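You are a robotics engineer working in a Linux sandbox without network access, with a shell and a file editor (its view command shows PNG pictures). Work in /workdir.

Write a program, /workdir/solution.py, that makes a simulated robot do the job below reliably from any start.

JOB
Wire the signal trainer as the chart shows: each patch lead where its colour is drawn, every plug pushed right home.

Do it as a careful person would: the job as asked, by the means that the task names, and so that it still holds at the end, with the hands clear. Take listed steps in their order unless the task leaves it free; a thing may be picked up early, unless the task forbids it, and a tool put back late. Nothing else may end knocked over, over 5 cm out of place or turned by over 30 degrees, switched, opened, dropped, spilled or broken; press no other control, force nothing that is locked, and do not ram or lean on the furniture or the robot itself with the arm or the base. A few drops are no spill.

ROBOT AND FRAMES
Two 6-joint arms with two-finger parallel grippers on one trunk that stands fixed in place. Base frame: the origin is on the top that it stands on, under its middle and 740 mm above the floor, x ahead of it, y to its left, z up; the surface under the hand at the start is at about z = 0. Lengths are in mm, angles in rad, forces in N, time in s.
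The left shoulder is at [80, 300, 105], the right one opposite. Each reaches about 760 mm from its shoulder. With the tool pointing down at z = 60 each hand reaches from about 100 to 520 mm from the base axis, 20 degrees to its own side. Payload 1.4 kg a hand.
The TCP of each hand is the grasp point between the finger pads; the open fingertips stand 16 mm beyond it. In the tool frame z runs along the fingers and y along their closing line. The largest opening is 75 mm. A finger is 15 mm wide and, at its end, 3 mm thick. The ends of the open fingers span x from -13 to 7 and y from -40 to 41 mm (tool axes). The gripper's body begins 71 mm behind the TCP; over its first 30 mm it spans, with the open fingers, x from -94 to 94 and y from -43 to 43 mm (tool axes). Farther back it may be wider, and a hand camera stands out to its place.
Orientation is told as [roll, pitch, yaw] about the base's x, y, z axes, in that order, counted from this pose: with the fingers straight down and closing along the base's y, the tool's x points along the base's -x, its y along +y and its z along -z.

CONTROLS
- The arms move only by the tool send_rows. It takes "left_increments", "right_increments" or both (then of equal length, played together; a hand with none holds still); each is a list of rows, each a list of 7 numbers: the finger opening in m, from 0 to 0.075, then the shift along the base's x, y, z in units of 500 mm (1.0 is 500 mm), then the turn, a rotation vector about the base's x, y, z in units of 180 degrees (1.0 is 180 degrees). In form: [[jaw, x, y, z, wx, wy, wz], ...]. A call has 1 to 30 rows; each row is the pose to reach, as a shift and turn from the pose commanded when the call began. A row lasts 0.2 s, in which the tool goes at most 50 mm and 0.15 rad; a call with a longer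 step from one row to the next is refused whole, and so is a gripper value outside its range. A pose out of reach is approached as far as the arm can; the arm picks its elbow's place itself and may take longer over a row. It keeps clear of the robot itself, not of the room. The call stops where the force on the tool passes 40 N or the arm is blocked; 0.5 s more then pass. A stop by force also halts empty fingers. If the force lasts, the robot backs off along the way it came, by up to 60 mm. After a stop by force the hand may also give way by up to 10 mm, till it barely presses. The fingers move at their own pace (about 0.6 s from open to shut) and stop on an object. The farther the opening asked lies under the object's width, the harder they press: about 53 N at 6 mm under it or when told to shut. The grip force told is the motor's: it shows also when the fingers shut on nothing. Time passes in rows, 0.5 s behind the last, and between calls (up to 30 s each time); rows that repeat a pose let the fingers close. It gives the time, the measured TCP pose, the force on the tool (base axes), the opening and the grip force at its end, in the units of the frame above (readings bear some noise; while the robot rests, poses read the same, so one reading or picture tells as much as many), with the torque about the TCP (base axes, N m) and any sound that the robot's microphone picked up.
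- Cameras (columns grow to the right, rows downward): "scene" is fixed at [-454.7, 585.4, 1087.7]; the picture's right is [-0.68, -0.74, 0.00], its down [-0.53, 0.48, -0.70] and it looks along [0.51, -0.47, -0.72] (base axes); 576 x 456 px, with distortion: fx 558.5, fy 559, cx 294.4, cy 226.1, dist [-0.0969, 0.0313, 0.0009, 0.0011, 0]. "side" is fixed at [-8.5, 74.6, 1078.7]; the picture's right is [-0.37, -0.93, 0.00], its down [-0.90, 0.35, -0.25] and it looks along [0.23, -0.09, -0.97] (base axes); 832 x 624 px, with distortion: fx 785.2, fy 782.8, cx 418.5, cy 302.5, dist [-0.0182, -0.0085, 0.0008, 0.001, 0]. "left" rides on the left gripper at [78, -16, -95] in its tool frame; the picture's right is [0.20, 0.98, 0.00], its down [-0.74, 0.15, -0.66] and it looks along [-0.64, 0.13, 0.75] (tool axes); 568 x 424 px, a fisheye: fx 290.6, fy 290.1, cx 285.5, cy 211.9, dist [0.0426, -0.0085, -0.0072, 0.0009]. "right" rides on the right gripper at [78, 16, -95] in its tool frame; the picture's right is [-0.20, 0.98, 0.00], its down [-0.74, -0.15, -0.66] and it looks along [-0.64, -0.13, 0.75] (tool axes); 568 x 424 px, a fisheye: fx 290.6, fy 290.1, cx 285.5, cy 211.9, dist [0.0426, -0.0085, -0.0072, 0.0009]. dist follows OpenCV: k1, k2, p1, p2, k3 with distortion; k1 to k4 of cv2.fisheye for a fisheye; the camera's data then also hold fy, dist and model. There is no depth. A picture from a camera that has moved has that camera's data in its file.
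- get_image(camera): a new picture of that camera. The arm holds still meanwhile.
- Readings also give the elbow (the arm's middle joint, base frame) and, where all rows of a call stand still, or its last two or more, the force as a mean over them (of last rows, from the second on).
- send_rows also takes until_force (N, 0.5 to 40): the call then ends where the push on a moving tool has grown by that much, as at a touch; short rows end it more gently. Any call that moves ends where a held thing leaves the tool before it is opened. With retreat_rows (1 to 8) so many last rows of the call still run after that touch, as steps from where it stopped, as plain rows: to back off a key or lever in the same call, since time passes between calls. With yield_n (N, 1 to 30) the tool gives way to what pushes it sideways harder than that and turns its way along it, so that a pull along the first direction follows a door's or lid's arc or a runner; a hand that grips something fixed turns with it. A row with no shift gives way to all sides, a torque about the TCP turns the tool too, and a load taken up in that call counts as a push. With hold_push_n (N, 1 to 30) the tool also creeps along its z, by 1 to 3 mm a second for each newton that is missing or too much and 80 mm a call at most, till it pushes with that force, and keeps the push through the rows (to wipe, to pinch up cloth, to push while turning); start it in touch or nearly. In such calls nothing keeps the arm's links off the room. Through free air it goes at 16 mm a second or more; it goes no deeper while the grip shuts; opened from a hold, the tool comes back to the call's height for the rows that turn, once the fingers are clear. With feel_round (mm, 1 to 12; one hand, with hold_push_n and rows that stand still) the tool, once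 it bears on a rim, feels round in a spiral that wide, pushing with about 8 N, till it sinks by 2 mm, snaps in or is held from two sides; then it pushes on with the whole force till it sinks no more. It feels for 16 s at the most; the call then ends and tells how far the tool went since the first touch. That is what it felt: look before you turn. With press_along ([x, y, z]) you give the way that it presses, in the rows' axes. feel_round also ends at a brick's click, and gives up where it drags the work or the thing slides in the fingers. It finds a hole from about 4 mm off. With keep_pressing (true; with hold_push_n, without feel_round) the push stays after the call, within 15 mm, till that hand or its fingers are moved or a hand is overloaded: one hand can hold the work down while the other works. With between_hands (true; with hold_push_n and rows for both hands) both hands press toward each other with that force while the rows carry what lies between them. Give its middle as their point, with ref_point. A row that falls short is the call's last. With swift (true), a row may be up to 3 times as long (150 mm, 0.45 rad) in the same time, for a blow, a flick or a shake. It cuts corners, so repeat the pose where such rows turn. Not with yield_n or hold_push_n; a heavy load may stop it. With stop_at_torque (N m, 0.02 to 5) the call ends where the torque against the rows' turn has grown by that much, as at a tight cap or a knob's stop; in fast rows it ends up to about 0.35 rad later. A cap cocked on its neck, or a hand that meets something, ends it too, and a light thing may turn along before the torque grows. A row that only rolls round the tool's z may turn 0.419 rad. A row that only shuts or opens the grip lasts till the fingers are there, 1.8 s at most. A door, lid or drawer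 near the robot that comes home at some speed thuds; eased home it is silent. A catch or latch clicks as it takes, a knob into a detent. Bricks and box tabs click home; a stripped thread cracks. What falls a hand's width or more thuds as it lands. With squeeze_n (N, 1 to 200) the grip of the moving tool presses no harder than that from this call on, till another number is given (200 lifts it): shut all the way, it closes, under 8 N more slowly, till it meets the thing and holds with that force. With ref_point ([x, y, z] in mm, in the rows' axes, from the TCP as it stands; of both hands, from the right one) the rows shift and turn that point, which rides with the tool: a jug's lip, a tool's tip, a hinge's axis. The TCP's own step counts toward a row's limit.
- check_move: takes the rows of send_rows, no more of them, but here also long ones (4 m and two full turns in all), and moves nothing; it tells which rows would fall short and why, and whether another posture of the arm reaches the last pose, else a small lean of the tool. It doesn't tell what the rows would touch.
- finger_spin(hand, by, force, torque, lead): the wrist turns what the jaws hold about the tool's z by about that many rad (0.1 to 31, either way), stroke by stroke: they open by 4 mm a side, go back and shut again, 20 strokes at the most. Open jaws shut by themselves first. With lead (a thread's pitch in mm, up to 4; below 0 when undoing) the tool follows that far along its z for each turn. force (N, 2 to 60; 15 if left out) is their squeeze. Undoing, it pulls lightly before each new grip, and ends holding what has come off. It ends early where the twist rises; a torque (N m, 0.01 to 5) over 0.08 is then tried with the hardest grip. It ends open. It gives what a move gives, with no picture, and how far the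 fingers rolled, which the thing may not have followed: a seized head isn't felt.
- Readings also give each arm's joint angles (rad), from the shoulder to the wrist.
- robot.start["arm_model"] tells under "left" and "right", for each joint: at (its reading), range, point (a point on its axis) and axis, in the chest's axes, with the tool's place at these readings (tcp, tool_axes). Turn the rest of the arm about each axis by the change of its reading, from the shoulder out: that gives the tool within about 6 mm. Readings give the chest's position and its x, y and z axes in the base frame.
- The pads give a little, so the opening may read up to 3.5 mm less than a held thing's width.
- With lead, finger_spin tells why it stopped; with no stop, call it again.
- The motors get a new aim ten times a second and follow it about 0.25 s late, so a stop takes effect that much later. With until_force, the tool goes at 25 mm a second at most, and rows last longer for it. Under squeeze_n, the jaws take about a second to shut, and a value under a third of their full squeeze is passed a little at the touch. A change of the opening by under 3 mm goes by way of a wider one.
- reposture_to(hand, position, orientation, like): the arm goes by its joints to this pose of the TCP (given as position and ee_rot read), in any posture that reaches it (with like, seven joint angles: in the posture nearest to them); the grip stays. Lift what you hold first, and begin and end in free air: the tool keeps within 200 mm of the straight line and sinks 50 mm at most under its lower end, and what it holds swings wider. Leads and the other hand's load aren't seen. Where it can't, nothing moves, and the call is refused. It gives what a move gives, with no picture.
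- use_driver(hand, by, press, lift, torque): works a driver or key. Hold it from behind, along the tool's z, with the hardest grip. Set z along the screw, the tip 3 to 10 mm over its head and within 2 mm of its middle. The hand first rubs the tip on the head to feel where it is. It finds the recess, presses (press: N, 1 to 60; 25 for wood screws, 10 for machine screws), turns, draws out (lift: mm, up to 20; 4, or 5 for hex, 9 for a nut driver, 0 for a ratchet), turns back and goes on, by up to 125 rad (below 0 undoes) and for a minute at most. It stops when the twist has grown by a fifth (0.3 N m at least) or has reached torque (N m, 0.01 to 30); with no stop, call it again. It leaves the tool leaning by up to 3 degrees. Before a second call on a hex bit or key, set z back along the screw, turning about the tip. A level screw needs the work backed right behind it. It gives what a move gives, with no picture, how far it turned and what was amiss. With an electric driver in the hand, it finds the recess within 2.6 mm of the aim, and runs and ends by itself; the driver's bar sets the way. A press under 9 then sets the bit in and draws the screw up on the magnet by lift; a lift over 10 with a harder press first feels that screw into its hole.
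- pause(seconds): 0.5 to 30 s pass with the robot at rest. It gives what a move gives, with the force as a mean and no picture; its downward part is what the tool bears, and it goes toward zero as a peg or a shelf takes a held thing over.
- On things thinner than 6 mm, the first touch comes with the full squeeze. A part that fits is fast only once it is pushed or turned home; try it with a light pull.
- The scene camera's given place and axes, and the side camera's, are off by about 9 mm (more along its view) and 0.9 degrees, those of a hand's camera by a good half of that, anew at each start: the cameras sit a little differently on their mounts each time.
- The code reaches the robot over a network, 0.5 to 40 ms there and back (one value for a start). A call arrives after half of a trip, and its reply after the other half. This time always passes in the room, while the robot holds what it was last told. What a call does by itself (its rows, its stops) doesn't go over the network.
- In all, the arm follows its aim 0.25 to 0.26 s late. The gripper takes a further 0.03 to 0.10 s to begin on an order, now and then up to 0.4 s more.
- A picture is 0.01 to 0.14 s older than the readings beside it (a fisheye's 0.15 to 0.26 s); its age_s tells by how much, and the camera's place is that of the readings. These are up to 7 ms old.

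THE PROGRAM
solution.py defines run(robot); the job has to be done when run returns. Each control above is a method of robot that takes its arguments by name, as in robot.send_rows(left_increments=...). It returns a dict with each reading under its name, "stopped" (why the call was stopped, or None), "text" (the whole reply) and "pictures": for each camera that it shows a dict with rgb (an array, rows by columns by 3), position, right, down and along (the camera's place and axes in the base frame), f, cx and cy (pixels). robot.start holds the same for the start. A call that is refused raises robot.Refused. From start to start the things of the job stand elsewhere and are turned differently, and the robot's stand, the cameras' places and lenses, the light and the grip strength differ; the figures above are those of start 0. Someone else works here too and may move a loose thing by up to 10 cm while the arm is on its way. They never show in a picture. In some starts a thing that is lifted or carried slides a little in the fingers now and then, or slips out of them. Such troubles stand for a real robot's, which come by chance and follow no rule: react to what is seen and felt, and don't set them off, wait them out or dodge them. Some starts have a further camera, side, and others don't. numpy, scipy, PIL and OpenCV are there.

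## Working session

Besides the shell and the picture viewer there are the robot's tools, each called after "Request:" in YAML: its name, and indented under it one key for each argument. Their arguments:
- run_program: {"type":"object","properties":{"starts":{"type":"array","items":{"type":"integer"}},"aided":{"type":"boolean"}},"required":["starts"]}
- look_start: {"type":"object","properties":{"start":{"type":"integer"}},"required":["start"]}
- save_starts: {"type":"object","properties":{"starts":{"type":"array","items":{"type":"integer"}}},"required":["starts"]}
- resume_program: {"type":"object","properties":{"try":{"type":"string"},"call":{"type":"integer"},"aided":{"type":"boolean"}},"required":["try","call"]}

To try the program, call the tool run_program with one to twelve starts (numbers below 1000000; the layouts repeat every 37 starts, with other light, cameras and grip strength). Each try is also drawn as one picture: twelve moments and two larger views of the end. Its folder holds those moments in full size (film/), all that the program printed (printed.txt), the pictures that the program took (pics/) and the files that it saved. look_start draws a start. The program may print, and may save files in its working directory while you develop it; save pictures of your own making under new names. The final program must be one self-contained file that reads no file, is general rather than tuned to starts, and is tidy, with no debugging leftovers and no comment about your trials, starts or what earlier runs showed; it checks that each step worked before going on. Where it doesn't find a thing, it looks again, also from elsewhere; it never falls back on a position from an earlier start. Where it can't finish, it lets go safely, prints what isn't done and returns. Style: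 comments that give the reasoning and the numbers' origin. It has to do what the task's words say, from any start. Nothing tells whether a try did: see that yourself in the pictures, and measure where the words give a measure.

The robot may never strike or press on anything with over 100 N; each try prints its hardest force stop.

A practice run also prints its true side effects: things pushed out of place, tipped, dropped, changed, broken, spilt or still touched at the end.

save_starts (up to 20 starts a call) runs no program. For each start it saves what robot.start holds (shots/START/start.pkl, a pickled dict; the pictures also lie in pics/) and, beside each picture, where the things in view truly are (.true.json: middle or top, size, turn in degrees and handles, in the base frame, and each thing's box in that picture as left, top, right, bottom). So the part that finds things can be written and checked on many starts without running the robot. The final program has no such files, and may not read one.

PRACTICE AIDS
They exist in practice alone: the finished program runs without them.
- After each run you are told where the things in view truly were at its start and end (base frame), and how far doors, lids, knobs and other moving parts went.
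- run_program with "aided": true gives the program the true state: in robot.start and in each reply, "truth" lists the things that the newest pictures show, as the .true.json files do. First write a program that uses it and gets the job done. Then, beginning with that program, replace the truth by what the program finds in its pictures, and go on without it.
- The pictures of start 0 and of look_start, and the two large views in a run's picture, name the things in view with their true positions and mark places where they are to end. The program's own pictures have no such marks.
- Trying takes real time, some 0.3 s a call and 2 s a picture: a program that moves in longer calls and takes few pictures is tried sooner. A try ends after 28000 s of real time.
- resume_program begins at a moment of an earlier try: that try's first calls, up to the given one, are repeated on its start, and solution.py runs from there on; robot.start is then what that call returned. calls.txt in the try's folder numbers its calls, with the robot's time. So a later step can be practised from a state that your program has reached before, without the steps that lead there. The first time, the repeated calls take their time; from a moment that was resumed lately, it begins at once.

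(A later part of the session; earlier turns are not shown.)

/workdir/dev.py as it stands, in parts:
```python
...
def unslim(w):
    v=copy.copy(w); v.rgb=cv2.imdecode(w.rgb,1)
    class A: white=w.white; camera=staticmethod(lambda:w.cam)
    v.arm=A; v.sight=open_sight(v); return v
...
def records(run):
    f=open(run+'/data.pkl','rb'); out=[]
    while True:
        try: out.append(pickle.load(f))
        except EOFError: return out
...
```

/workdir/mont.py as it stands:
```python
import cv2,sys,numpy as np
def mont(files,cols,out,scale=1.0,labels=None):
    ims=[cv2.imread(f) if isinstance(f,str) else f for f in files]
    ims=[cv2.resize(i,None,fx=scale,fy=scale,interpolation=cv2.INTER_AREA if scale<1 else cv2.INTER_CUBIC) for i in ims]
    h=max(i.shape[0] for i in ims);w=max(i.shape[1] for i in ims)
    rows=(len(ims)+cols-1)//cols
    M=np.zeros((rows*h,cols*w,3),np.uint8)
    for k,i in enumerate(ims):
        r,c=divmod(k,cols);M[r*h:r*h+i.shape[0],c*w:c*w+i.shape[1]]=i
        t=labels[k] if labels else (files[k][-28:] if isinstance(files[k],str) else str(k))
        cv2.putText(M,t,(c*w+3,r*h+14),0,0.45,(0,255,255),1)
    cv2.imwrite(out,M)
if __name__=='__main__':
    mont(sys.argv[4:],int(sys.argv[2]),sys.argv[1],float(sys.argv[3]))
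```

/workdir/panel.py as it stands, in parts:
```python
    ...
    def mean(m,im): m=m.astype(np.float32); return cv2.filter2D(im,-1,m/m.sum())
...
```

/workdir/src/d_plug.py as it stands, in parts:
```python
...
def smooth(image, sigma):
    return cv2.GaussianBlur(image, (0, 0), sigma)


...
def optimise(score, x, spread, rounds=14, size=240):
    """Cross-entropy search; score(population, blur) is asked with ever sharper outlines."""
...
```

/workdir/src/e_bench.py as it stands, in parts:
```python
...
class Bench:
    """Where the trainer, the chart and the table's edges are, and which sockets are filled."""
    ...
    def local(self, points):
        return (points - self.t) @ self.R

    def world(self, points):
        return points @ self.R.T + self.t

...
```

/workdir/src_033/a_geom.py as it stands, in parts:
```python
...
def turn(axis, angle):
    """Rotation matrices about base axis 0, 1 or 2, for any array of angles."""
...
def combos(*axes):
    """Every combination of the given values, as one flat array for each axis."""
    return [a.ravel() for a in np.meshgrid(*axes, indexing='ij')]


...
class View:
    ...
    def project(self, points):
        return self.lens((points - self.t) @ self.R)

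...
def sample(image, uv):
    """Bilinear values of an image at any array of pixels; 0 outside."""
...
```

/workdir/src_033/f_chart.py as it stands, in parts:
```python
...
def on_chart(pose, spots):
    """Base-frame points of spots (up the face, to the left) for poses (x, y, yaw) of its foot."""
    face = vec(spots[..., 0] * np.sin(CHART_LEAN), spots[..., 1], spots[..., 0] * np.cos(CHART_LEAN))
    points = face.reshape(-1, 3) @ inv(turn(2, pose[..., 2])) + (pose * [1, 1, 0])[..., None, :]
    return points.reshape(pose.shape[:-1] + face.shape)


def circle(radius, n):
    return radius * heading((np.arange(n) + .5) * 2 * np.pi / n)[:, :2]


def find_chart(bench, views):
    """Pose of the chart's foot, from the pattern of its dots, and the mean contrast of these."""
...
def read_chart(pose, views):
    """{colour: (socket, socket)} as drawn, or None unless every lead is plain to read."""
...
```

```bash
cd /workdir; for s in 7 19 10; do grep -Ev "strain|^ " runs/034_start$s/log.txt | tr -s ' ' | cut -c1-170 | tail -22 | grep -v "tour"; done; python3 - <<'E'
from dev import *
ims=[]
for s in (7,19):
    R=[r for r in records(f'runs/034_start{s}') if r[1]=='view']
    ims+=[cv2.imdecode(r[2].rgb,1)[...,::-1].copy() for r in R[-8:-4]]
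mont(ims,4,'v/a.png',.85,labels=['']*8)
E
```

```text
[13] travel right way 1 spare 0 to [ 363.4 -326.4 152.2]
[15] travel right way 1 spare 0 to [ 360.1 -348.4 152.2]
[18] travel right way 1 spare 0 to [ 300.1 -399.4 133.1]
[20] travel right way 1 spare 0 to [ 300.5 -286.3 152.2]
[22] calibrated [1. 0.6 1.2 1. 0.3 0.9 0.9 0.8 0.6 0.4] [ 379.2 -337. 0. ] 0.98 [array([ 0. , -5.3, 2.5, 43.2, 14.2, 22.3, 0. , 1.2, 0.4, 6.6, -0.2, 0. , 1.4, 0.4, 0.8, 0
[22] chart [102.6 60. 0. ] -0.63 0.28 None
[22] travel right way 1 spare 0 to [ 426.7 -326.3 262.7]
[24] chart [100. 63. 0.] -2.15 0.27 None
[24] travel right way 1 spare 0 to [ 454.3 -174.7 245.4]
[26] chart [101.4 59.4 0. ] -0.42 0.22 None
[26] travel right way 1 spare 0 to [ 342. -321.1 170.2]
[28] chart [102.5 57.5 0. ] 0.38 0.26 None
[28] travel right way 1 spare 0 to [ 455.9 -372.3 176.2]
[30] chart [102.4 57.4 0. ] 0.44 0.23 None
[30] travel right way 1 spare 0 to [ 436.6 -123.4 176.2]
[32] travel right way 1 spare 0 to [ 464.3 -462.1 245.4]
[34] travel right way 1 spare 0 to [ 463.1 -285.3 245.4]
[36] travel right way 1 spare 0 to [ 422.4 -213.2 176.2]
[8] travel right way 1 spare 0 to [ 183.6 -451.8 146.8]
[11] travel right way 1 spare 0 to [ 268.2 -422.7 153.3]
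[13] travel right way 4 spare 0 to [ 187.5 -328.2 147.9]
[16] travel right way 5 spare 0 to [ 185.4 -372.9 176.5]
[18] travel right way 1 spare 0 to [ 271.6 -409.6 151.7]
[20] travel right way 1 spare 0 to [ 256.7 -307.8 153.3]
[22] calibrated [0.7 0.8 1. 0.6 0.7 0.5 0.6 0.9 0.6 0.8] [ 283.4 -367.4 0. ] 0.04 [array([ 0. , 2.6, 4.6, 49.5, -18.3, -108.5, -0. , 0.8, 0.6, 8.8, 0.1, 0. , 3.9, 0.4, 0.
[22] travel right way 1 spare 0 to [ 291. -327.6 283. ]
[24] travel right way 1 spare 0 to [ 384.6 -216.5 248.5]
[26] travel right way 1 spare 0 to [ 364.2 -481.4 248.5]
[28] travel right way 1 spare 0 to [ 245.3 -398.7 174.1]
[30] travel right way 1 spare 0 to [ 331.3 -238.1 180.1]
[32] travel right way 1 spare 0 to [ 330.5 -493.8 180.1]
[34] travel right way 1 spare 0 to [ 288.1 -390.6 283. ]
[36] travel right way 1 spare 0 to [ 356.4 -194.2 180.1]
[0] travel left way 1 spare 0 to [238.7 83.6 188.4]
[2] travel left way 1 spare 0 to [313.9 118.6 176.4]
[4] travel left way 1 spare 0 to [192.7 -60.1 176.4]
[6] travel left way 15 spare -22 to [170.3 106.2 155.8]
```

View /workdir/v/a.png

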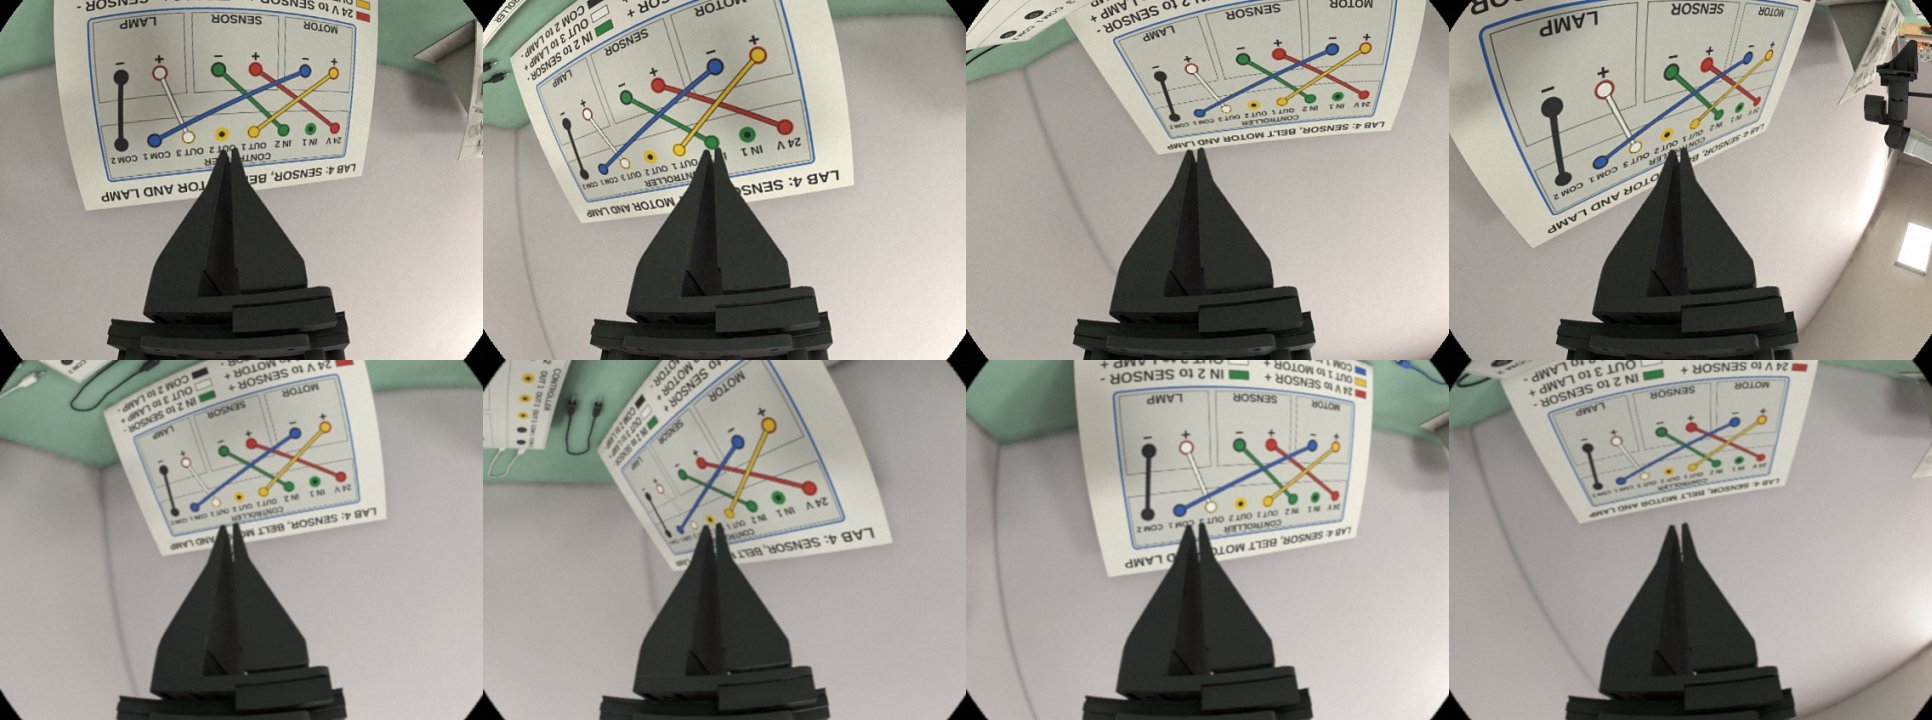

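```bash
cd /workdir; cat > t21.py <<'E'
from dev import *
import sys
ims=[]
for s in sys.argv[1:]:
    R=[r for r in records(f'runs/034_start{s}') if r[1]=='view']
    R=[r for r in R if r[2].R[2,2]>-.75 and r[0]<60 and r[2].t[2]>150]
    for r in R[:4]:
        v=unslim(r[2]); b=Bench([]); b.t,b.yaw=r[3],r[4]
        pose,c=find_chart(b,[v]); print(s,r[0],b.local(pose*[1,1,0]),round((pose[2]-b.yaw)/DEG,1),round(c*1.5,2),v.q.round(2).tolist(),bool(read_chart(pose,[v])))
        im=v.rgb[...,::-1].copy()
        for uv in v.project(on_chart(pose,np.vstack([DOTS,[[0,212],[0,-212],[312,212],[312,-212]]]))): cv2.circle(im,tuple(uv.astype(int).tolist()),2,(255,0,255),-1)
        ims.append(im[:280,40:530])
mont(ims,4,'v/a.png',.9,labels=['']*len(ims))
E
python3 t21.py 7 19 13 4
```

```text
7 2 [121.  160.5   0. ] 3.5 0.13 [-0.32, -0.03, 1.58, 1.42, 1.56, 0.01] False
7 4 [101.3  68.2   0. ] -1.7 0.4 [0.42, -0.36, 1.91, 1.33, 1.94, 1.01] False
7 6 [  38.6 -130.6    0. ] -4.1 0.02 [-0.75, -0.14, 1.77, 1.41, 1.12, -1.39] False
7 13 [108.1  61.2   0. ] -0.1 0.17 [0.08, -0.6, 2.31, 0.7, 1.55, -0.01] False
19 2 [160.3 -39.2   0. ] -1.1 0.17 [-0.5, -0.06, 1.6, 1.41, 1.58, 0.0] False
19 4 [180.7 111.7   0. ] -11.7 0.13 [0.3, -0.43, 1.94, 1.37, 1.96, 1.01] False
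19 6 [44.   0.9  0. ] -19.3 0.08 [-1.16, -0.56, 2.0, 1.43, 1.17, -1.04] False
19 13 [52.6 29.8  0. ] -19.4 0.01 [-0.59, -0.12, 1.8, 1.43, 1.75, 1.82] False
13 2 [ 97.4 -20.5   0. ] -8.0 0.07 [-0.58, 0.04, 1.51, 1.41, 1.57, -0.0] False
13 4 [107.9 132.5   0. ] 10.6 0.12 [0.17, -0.29, 1.88, 1.33, 1.96, 0.97] False
13 6 [  50.  -148.7    0. ] 1.5 0.02 [-0.83, 0.03, 1.6, 1.46, 1.18, -1.32] False
13 10 [146.1 -20.3   0. ] 5.9 0.09 [-0.43, -0.64, 2.31, 0.91, 1.21, -0.58] False
4 2 [160.9 123.1   0. ] 12.4 0.13 [-0.27, -0.18, 1.72, 1.41, 1.58, -0.0] False
4 4 [172.6 140.9   0. ] 2.4 0.1 [0.8, -0.55, 1.99, 1.48, 1.99, 1.15] False
4 6 [98.5 83.3  0. ] -16.1 0.05 [-0.86, -0.61, 2.02, 1.48, 1.18, -1.19] False
4 13 [  35.3 -152.8    0. ] 6.8 0.0 [0.02, -0.17, 1.88, 1.41, 2.01, 1.73] False
```

View /workdir/v/a.png

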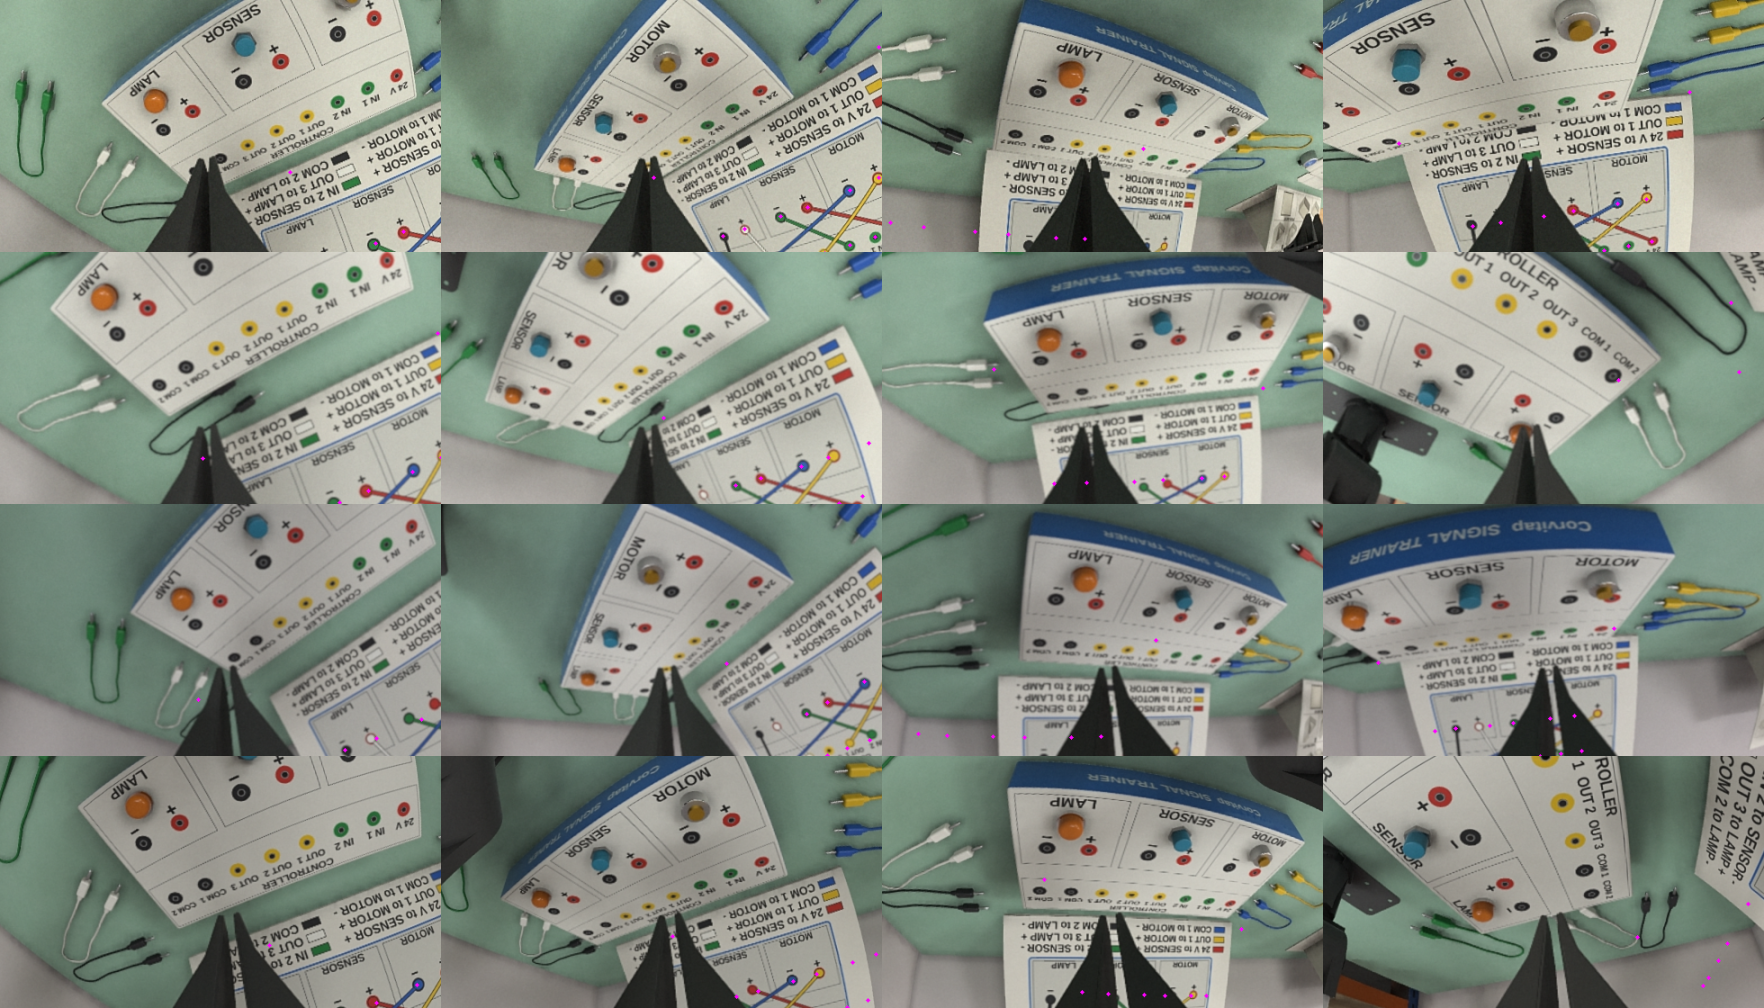

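```bash
cd /workdir; sed -i 's/R=\[r for r in R if r\[2\].R.*/n0=[int(l[1:l.index("]")]) for l in open(f"runs\/034_start{s}\/log.txt") if "calibrated" in l or "CHECKP" in l]+[99]; R=[r for r in R if n0[0]<r[0]<=n0[1]]/' t21.py; python3 t21.py 7 19 13 4 1 2
```

```text
7 24 [91.9 57.   0. ] -2.3 0.34 [-0.2, -0.02, 1.42, 0.99, 1.15, -0.47] False
7 26 [96.4 55.   0. ] 2.9 0.27 [0.41, 0.12, 1.35, 0.91, 1.92, 0.38] False
7 28 [107.8  55.8   0. ] 0.6 0.51 [-0.02, -0.9, 2.68, -0.01, 1.65, 0.01] True
7 30 [128.1  70.3   0. ] 4.1 0.26 [-0.55, 0.06, 1.98, 0.23, 0.36, -0.74] False
19 24 [133.4  -3.2   0. ] -0.4 0.21 [-0.1, -0.53, 1.69, 1.12, 1.64, 0.16] False
19 26 [139.4  -2.4   0. ] 2.3 0.29 [0.49, 0.04, 1.37, 1.29, 2.3, 1.13] False
19 28 [120.4  36.    0. ] -6.3 0.21 [-0.76, 0.09, 1.31, 1.25, 0.91, -0.83] False
19 30 [223.9  15.7   0. ] 3.6 0.12 [-1.27, -0.7, 2.41, 0.95, 0.31, -1.07] False
13 24 [137.3  28.3   0. ] 3.5 0.41 [0.19, 0.17, 1.13, 1.2, 2.03, 0.44] True
4 25 [116.1  18.7   0. ] -1.1 0.3 [-0.36, -0.3, 1.63, 1.1, 1.11, -0.56] False
4 27 [148.1  28.7   0. ] 4.0 0.28 [-0.57, -0.11, 2.05, 0.69, 0.31, -1.09] False
4 29 [122.8  24.5   0. ] 0.1 0.13 [0.26, -0.45, 2.08, 0.53, 2.26, 0.46] False
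4 31 [137.9  16.    0. ] -1.4 0.44 [0.78, -0.06, 2.03, 0.77, 2.88, 1.23] True
1 43 [59.7 35.7  0. ] -3.7 0.34 [-0.83, 0.34, 0.91, 1.19, 1.2, -0.47] False
2 46 [ 83.1 -30.1   0. ] -4.3 0.46 [-0.28, 0.28, 1.0, 1.19, 2.02, 0.48] True
2 48 [ 81.2 -35.4   0. ] -3.1 0.42 [-0.61, 0.29, 1.14, 0.99, 1.23, -0.36] False
```

View /workdir/v/a.png

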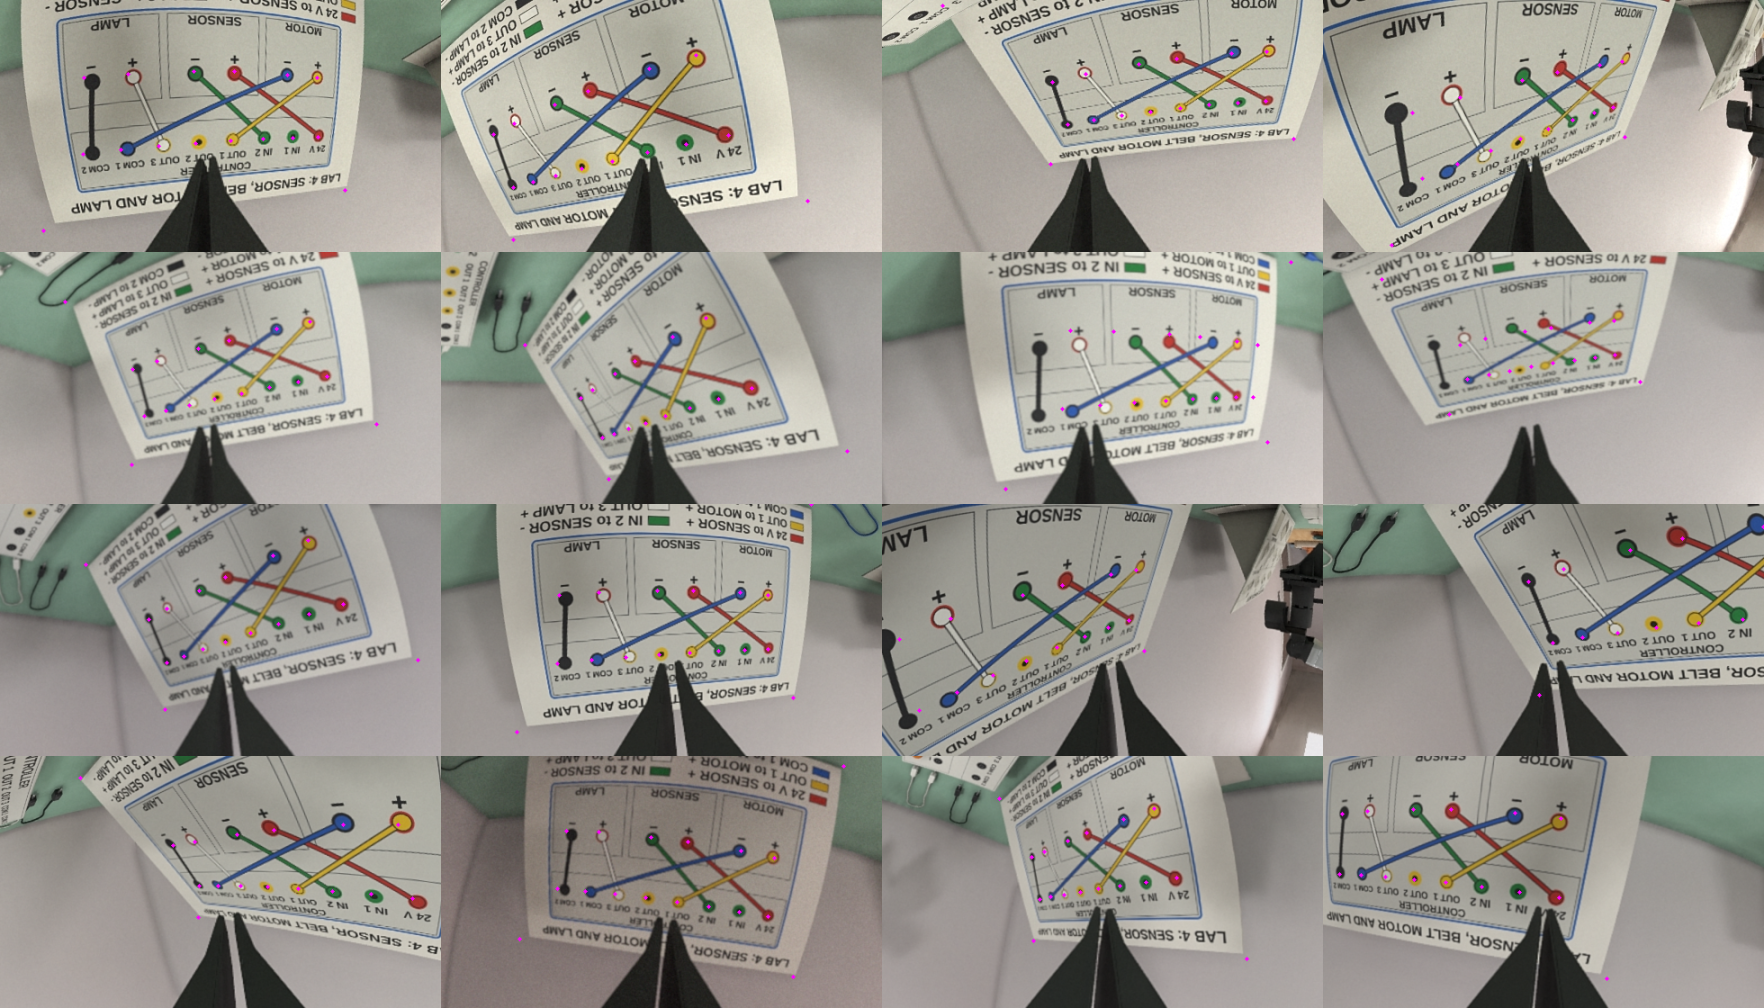

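```bash
cd /workdir; cat > t22.py <<'E'
from dev import *
import sys
def pts(x,spots):   # x: centre xyz, yaw, lean, roll
    R=turn(2,x[...,3])@turn(1,x[...,4])@turn(0,x[...,5]); f=vec(0,spots[...,1],spots[...,0]-190)
    return (f.reshape(-1,3)@inv(R)+x[...,None,:3]).reshape(x.shape[:-1]+f.shape)
def fit(v,b):
    ink=np.dstack([smooth(np.log(v.rgb.min(-1)+np.float32(10)),.8),v.sight]); spots=DOTS[:,None]+np.vstack([circle(5,4),circle(13,6)])
    def score(x,blur=None):
        val=sample(ink,v.project(pts(x,spots))); seen=val[...,1].min(-1)>.9
        return (seen*np.clip(np.sort(val[...,4:,0])[...,2]-val[...,:4,0].mean(-1),0,.8)).mean(-1)
    x,y,z,yaw=combos(np.arange(130,330,8.),np.arange(-120,121,5.),np.arange(140,190,6.),np.arange(-8,9,8)*DEG)
    P=np.c_[b.world(vec(x,y,z)),yaw+b.yaw,0*x+30*DEG,0*x]; s=np.concatenate([score(p) for p in np.array_split(P,8)])
    best=max((optimise(score,P[i],[6,4,6,.07,.1,.04],rounds=16,size=300) for i in np.argsort(-s)[:3]),key=lambda x:score(x[None])[0])
    return best,score(best[None])[0]
ims=[]
for s in sys.argv[1:]:
    R=[r for r in records(f'runs/034_start{s}') if r[1]=='view']
    n0=[int(l[1:l.index("]")]) for l in open(f"runs/034_start{s}/log.txt") if "calibrated" in l or "CHECKP" in l]+[99]; R=[r for r in R if n0[0]<r[0]<=n0[1]]
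    D=[]
    for r in R:
        v=unslim(r[2]); b=Bench([]); b.t,b.yaw=r[3],r[4]
        x,c=fit(v,b); print(s,r[0],b.local(x[:3]),(x[3:]-[b.yaw,0,0])/DEG,round(c,2),'cam',b.local(v.t))
        if c>.55: D.append((v,v.project(pts(x,DOTS))))
        im=v.rgb[...,::-1].copy()
        for uv in v.project(pts(x,np.vstack([DOTS,[[0,212],[0,-212],[312,212],[312,-212]]]))): cv2.circle(im,tuple(uv.astype(int).tolist()),2,(255,0,255),-1)
        ims.append(im[:280,40:530])
    if len(D)>2:
        f=lambda y:np.concatenate([(v.project(pts(y[:6],(DOTS-[190,0])*y[6]+[190,0]))-uv).ravel() for v,uv in D])
        o=least_squares(f,np.r_[x,1.]); print('   joint',b.local(o.x[:3]),(o.x[3:6]-[b.yaw,0,0])/DEG,'scale %.3f'%o.x[6],'rms',o.fun.std())
mont(ims[::2][:12],4,'v/a.png',.9,labels=['']*len(ims))
E
time python3 t22.py 7 19 4 1 2 13 5 3
```

```text
7 24 [195.4  60.7 162.4] [-5.4 32.1 -2.1] 0.67 cam [-70.3 -14.1 274.3]
7 26 [205.4  55.7 158.6] [-2.5 28.8 -1.4] 0.66 cam [-37.9 200.6 258.4]
7 28 [200.1  60.5 163.8] [-3.1 32.5 -0.3] 0.73 cam [-139.2   54.3  125.4]
7 30 [191.8  55.7 156.8] [-0.7 32.4  0.6] 0.72 cam [-21.7 -95.3 122.8]
7 32 [200.8  56.2 161.8] [-1.3 31.2 -0.1] 0.69 cam [-27.7 285.8 131.3]
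7 34 [200.4  62.4 160.2] [-0.3 33.  -1. ] 0.67 cam [ -34.4 -160.1  255.6]
7 36 [203.5  58.7 159.3] [-3.  27.6 -0.6] 0.65 cam [-14.7 124.5 256.5]
7 38 [202.3  59.4 164.7] [-1.3 30.9  0.4] 0.72 cam [-53.9 172.7 127.1]
   joint [198.3  59.3 161.4] [-0.3 31.1  0.2] scale 0.993 rms 1.956072055285259
19 24 [238.2  -4.1 161.5] [ 2.8 37.6  1.1] 0.69 cam [-113.1   81.5  288.5]
19 26 [251.1 -14.2 156.4] [-2.1 30.7 -0.3] 0.57 cam [ 19.2 244.7 252.9]
19 28 [242.    0.3 159.5] [-1.7 33.7 -0.5] 0.64 cam [ -43.3 -136.7  255.9]
19 30 [237.3  -4.5 152.4] [ 0.8 31.1  0.2] 0.69 cam [-148.9  -36.3  119.8]
19 32 [237.1  -4.9 154.9] [ 0.5 30.3  0.7] 0.69 cam [-48.  184.  122.2]
19 34 [241.3  -0.4 157.1] [-1.4 31.2 -0.2] 0.7 cam [ -66.4 -141.1  120.5]
19 36 [243.7   1.4 157.7] [-5.7 29.6 -2.3] 0.7 cam [-120.3  -25.6  291.5]
19 38 [244.7  -9.3 158.4] [-0.2 30.2  0.2] 0.65 cam [ -0.6 258.  124. ]
   joint [239.6  -2.9 157.9] [-0.2 30.4  0.2] scale 0.985 rms 1.961564564115678
4 25 [218.6  24.1 162. ] [-4.8 32.7 -2.6] 0.61 cam [-75.3 -74.1 275.8]
4 27 [220.7  25.  159.6] [-0.4 31.3 -0.9] 0.73 cam [  10.  -105.4  130.9]
4 29 [222.5  25.  161.4] [-2.7 30.3 -0.4] 0.55 cam [-19.   59.8 197.8]
4 31 [226.6  18.7 162.9] [-0.9 30.3  0. ] 0.7 cam [ -0.8 174.1 123.3]
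4 33 [230.7  14.5 160.4] [-3.  29.9 -1.6] 0.59 cam [ -1.8 206.8 260.7]
4 35 [217.6  21.1 162.3] [-0.2 30.7 -0.4] 0.65 cam [ -19.8 -176.5  259.7]
   joint [220.   23.  161.7] [-0.  30.5 -0.1] scale 0.987 rms 1.7576987311138244
1 43 [170.2  31.  156.6] [-5.  33.3 -0.9] 0.7 cam [-150.    61.3  289.1]
2 46 [186.8 -50.7 154.9] [-7.7 30.9 -1.6] 0.69 cam [ -2.9 262.8 301.2]
2 48 [191.4 -45.2 160. ] [-9.2 29.8 -1.8] 0.65 cam [-54.1 114.6 266. ]
13 24 [240.5  33.9 158.8] [-2.  31.3 -1.5] 0.69 cam [-48.4 194.3 294.4]
5 44 [189.   -0.  158.3] [-14.4  29.6  -2.1] 0.7 cam [  2.4 265.8 297.8]
3 24 [172.9  51.2 160. ] [ 1.2 28.6 -0.3] 0.7 cam [-133.7  -15.   286.6]
real	0m14.676s
user	0m13.816s
sys	0m1.432s
```

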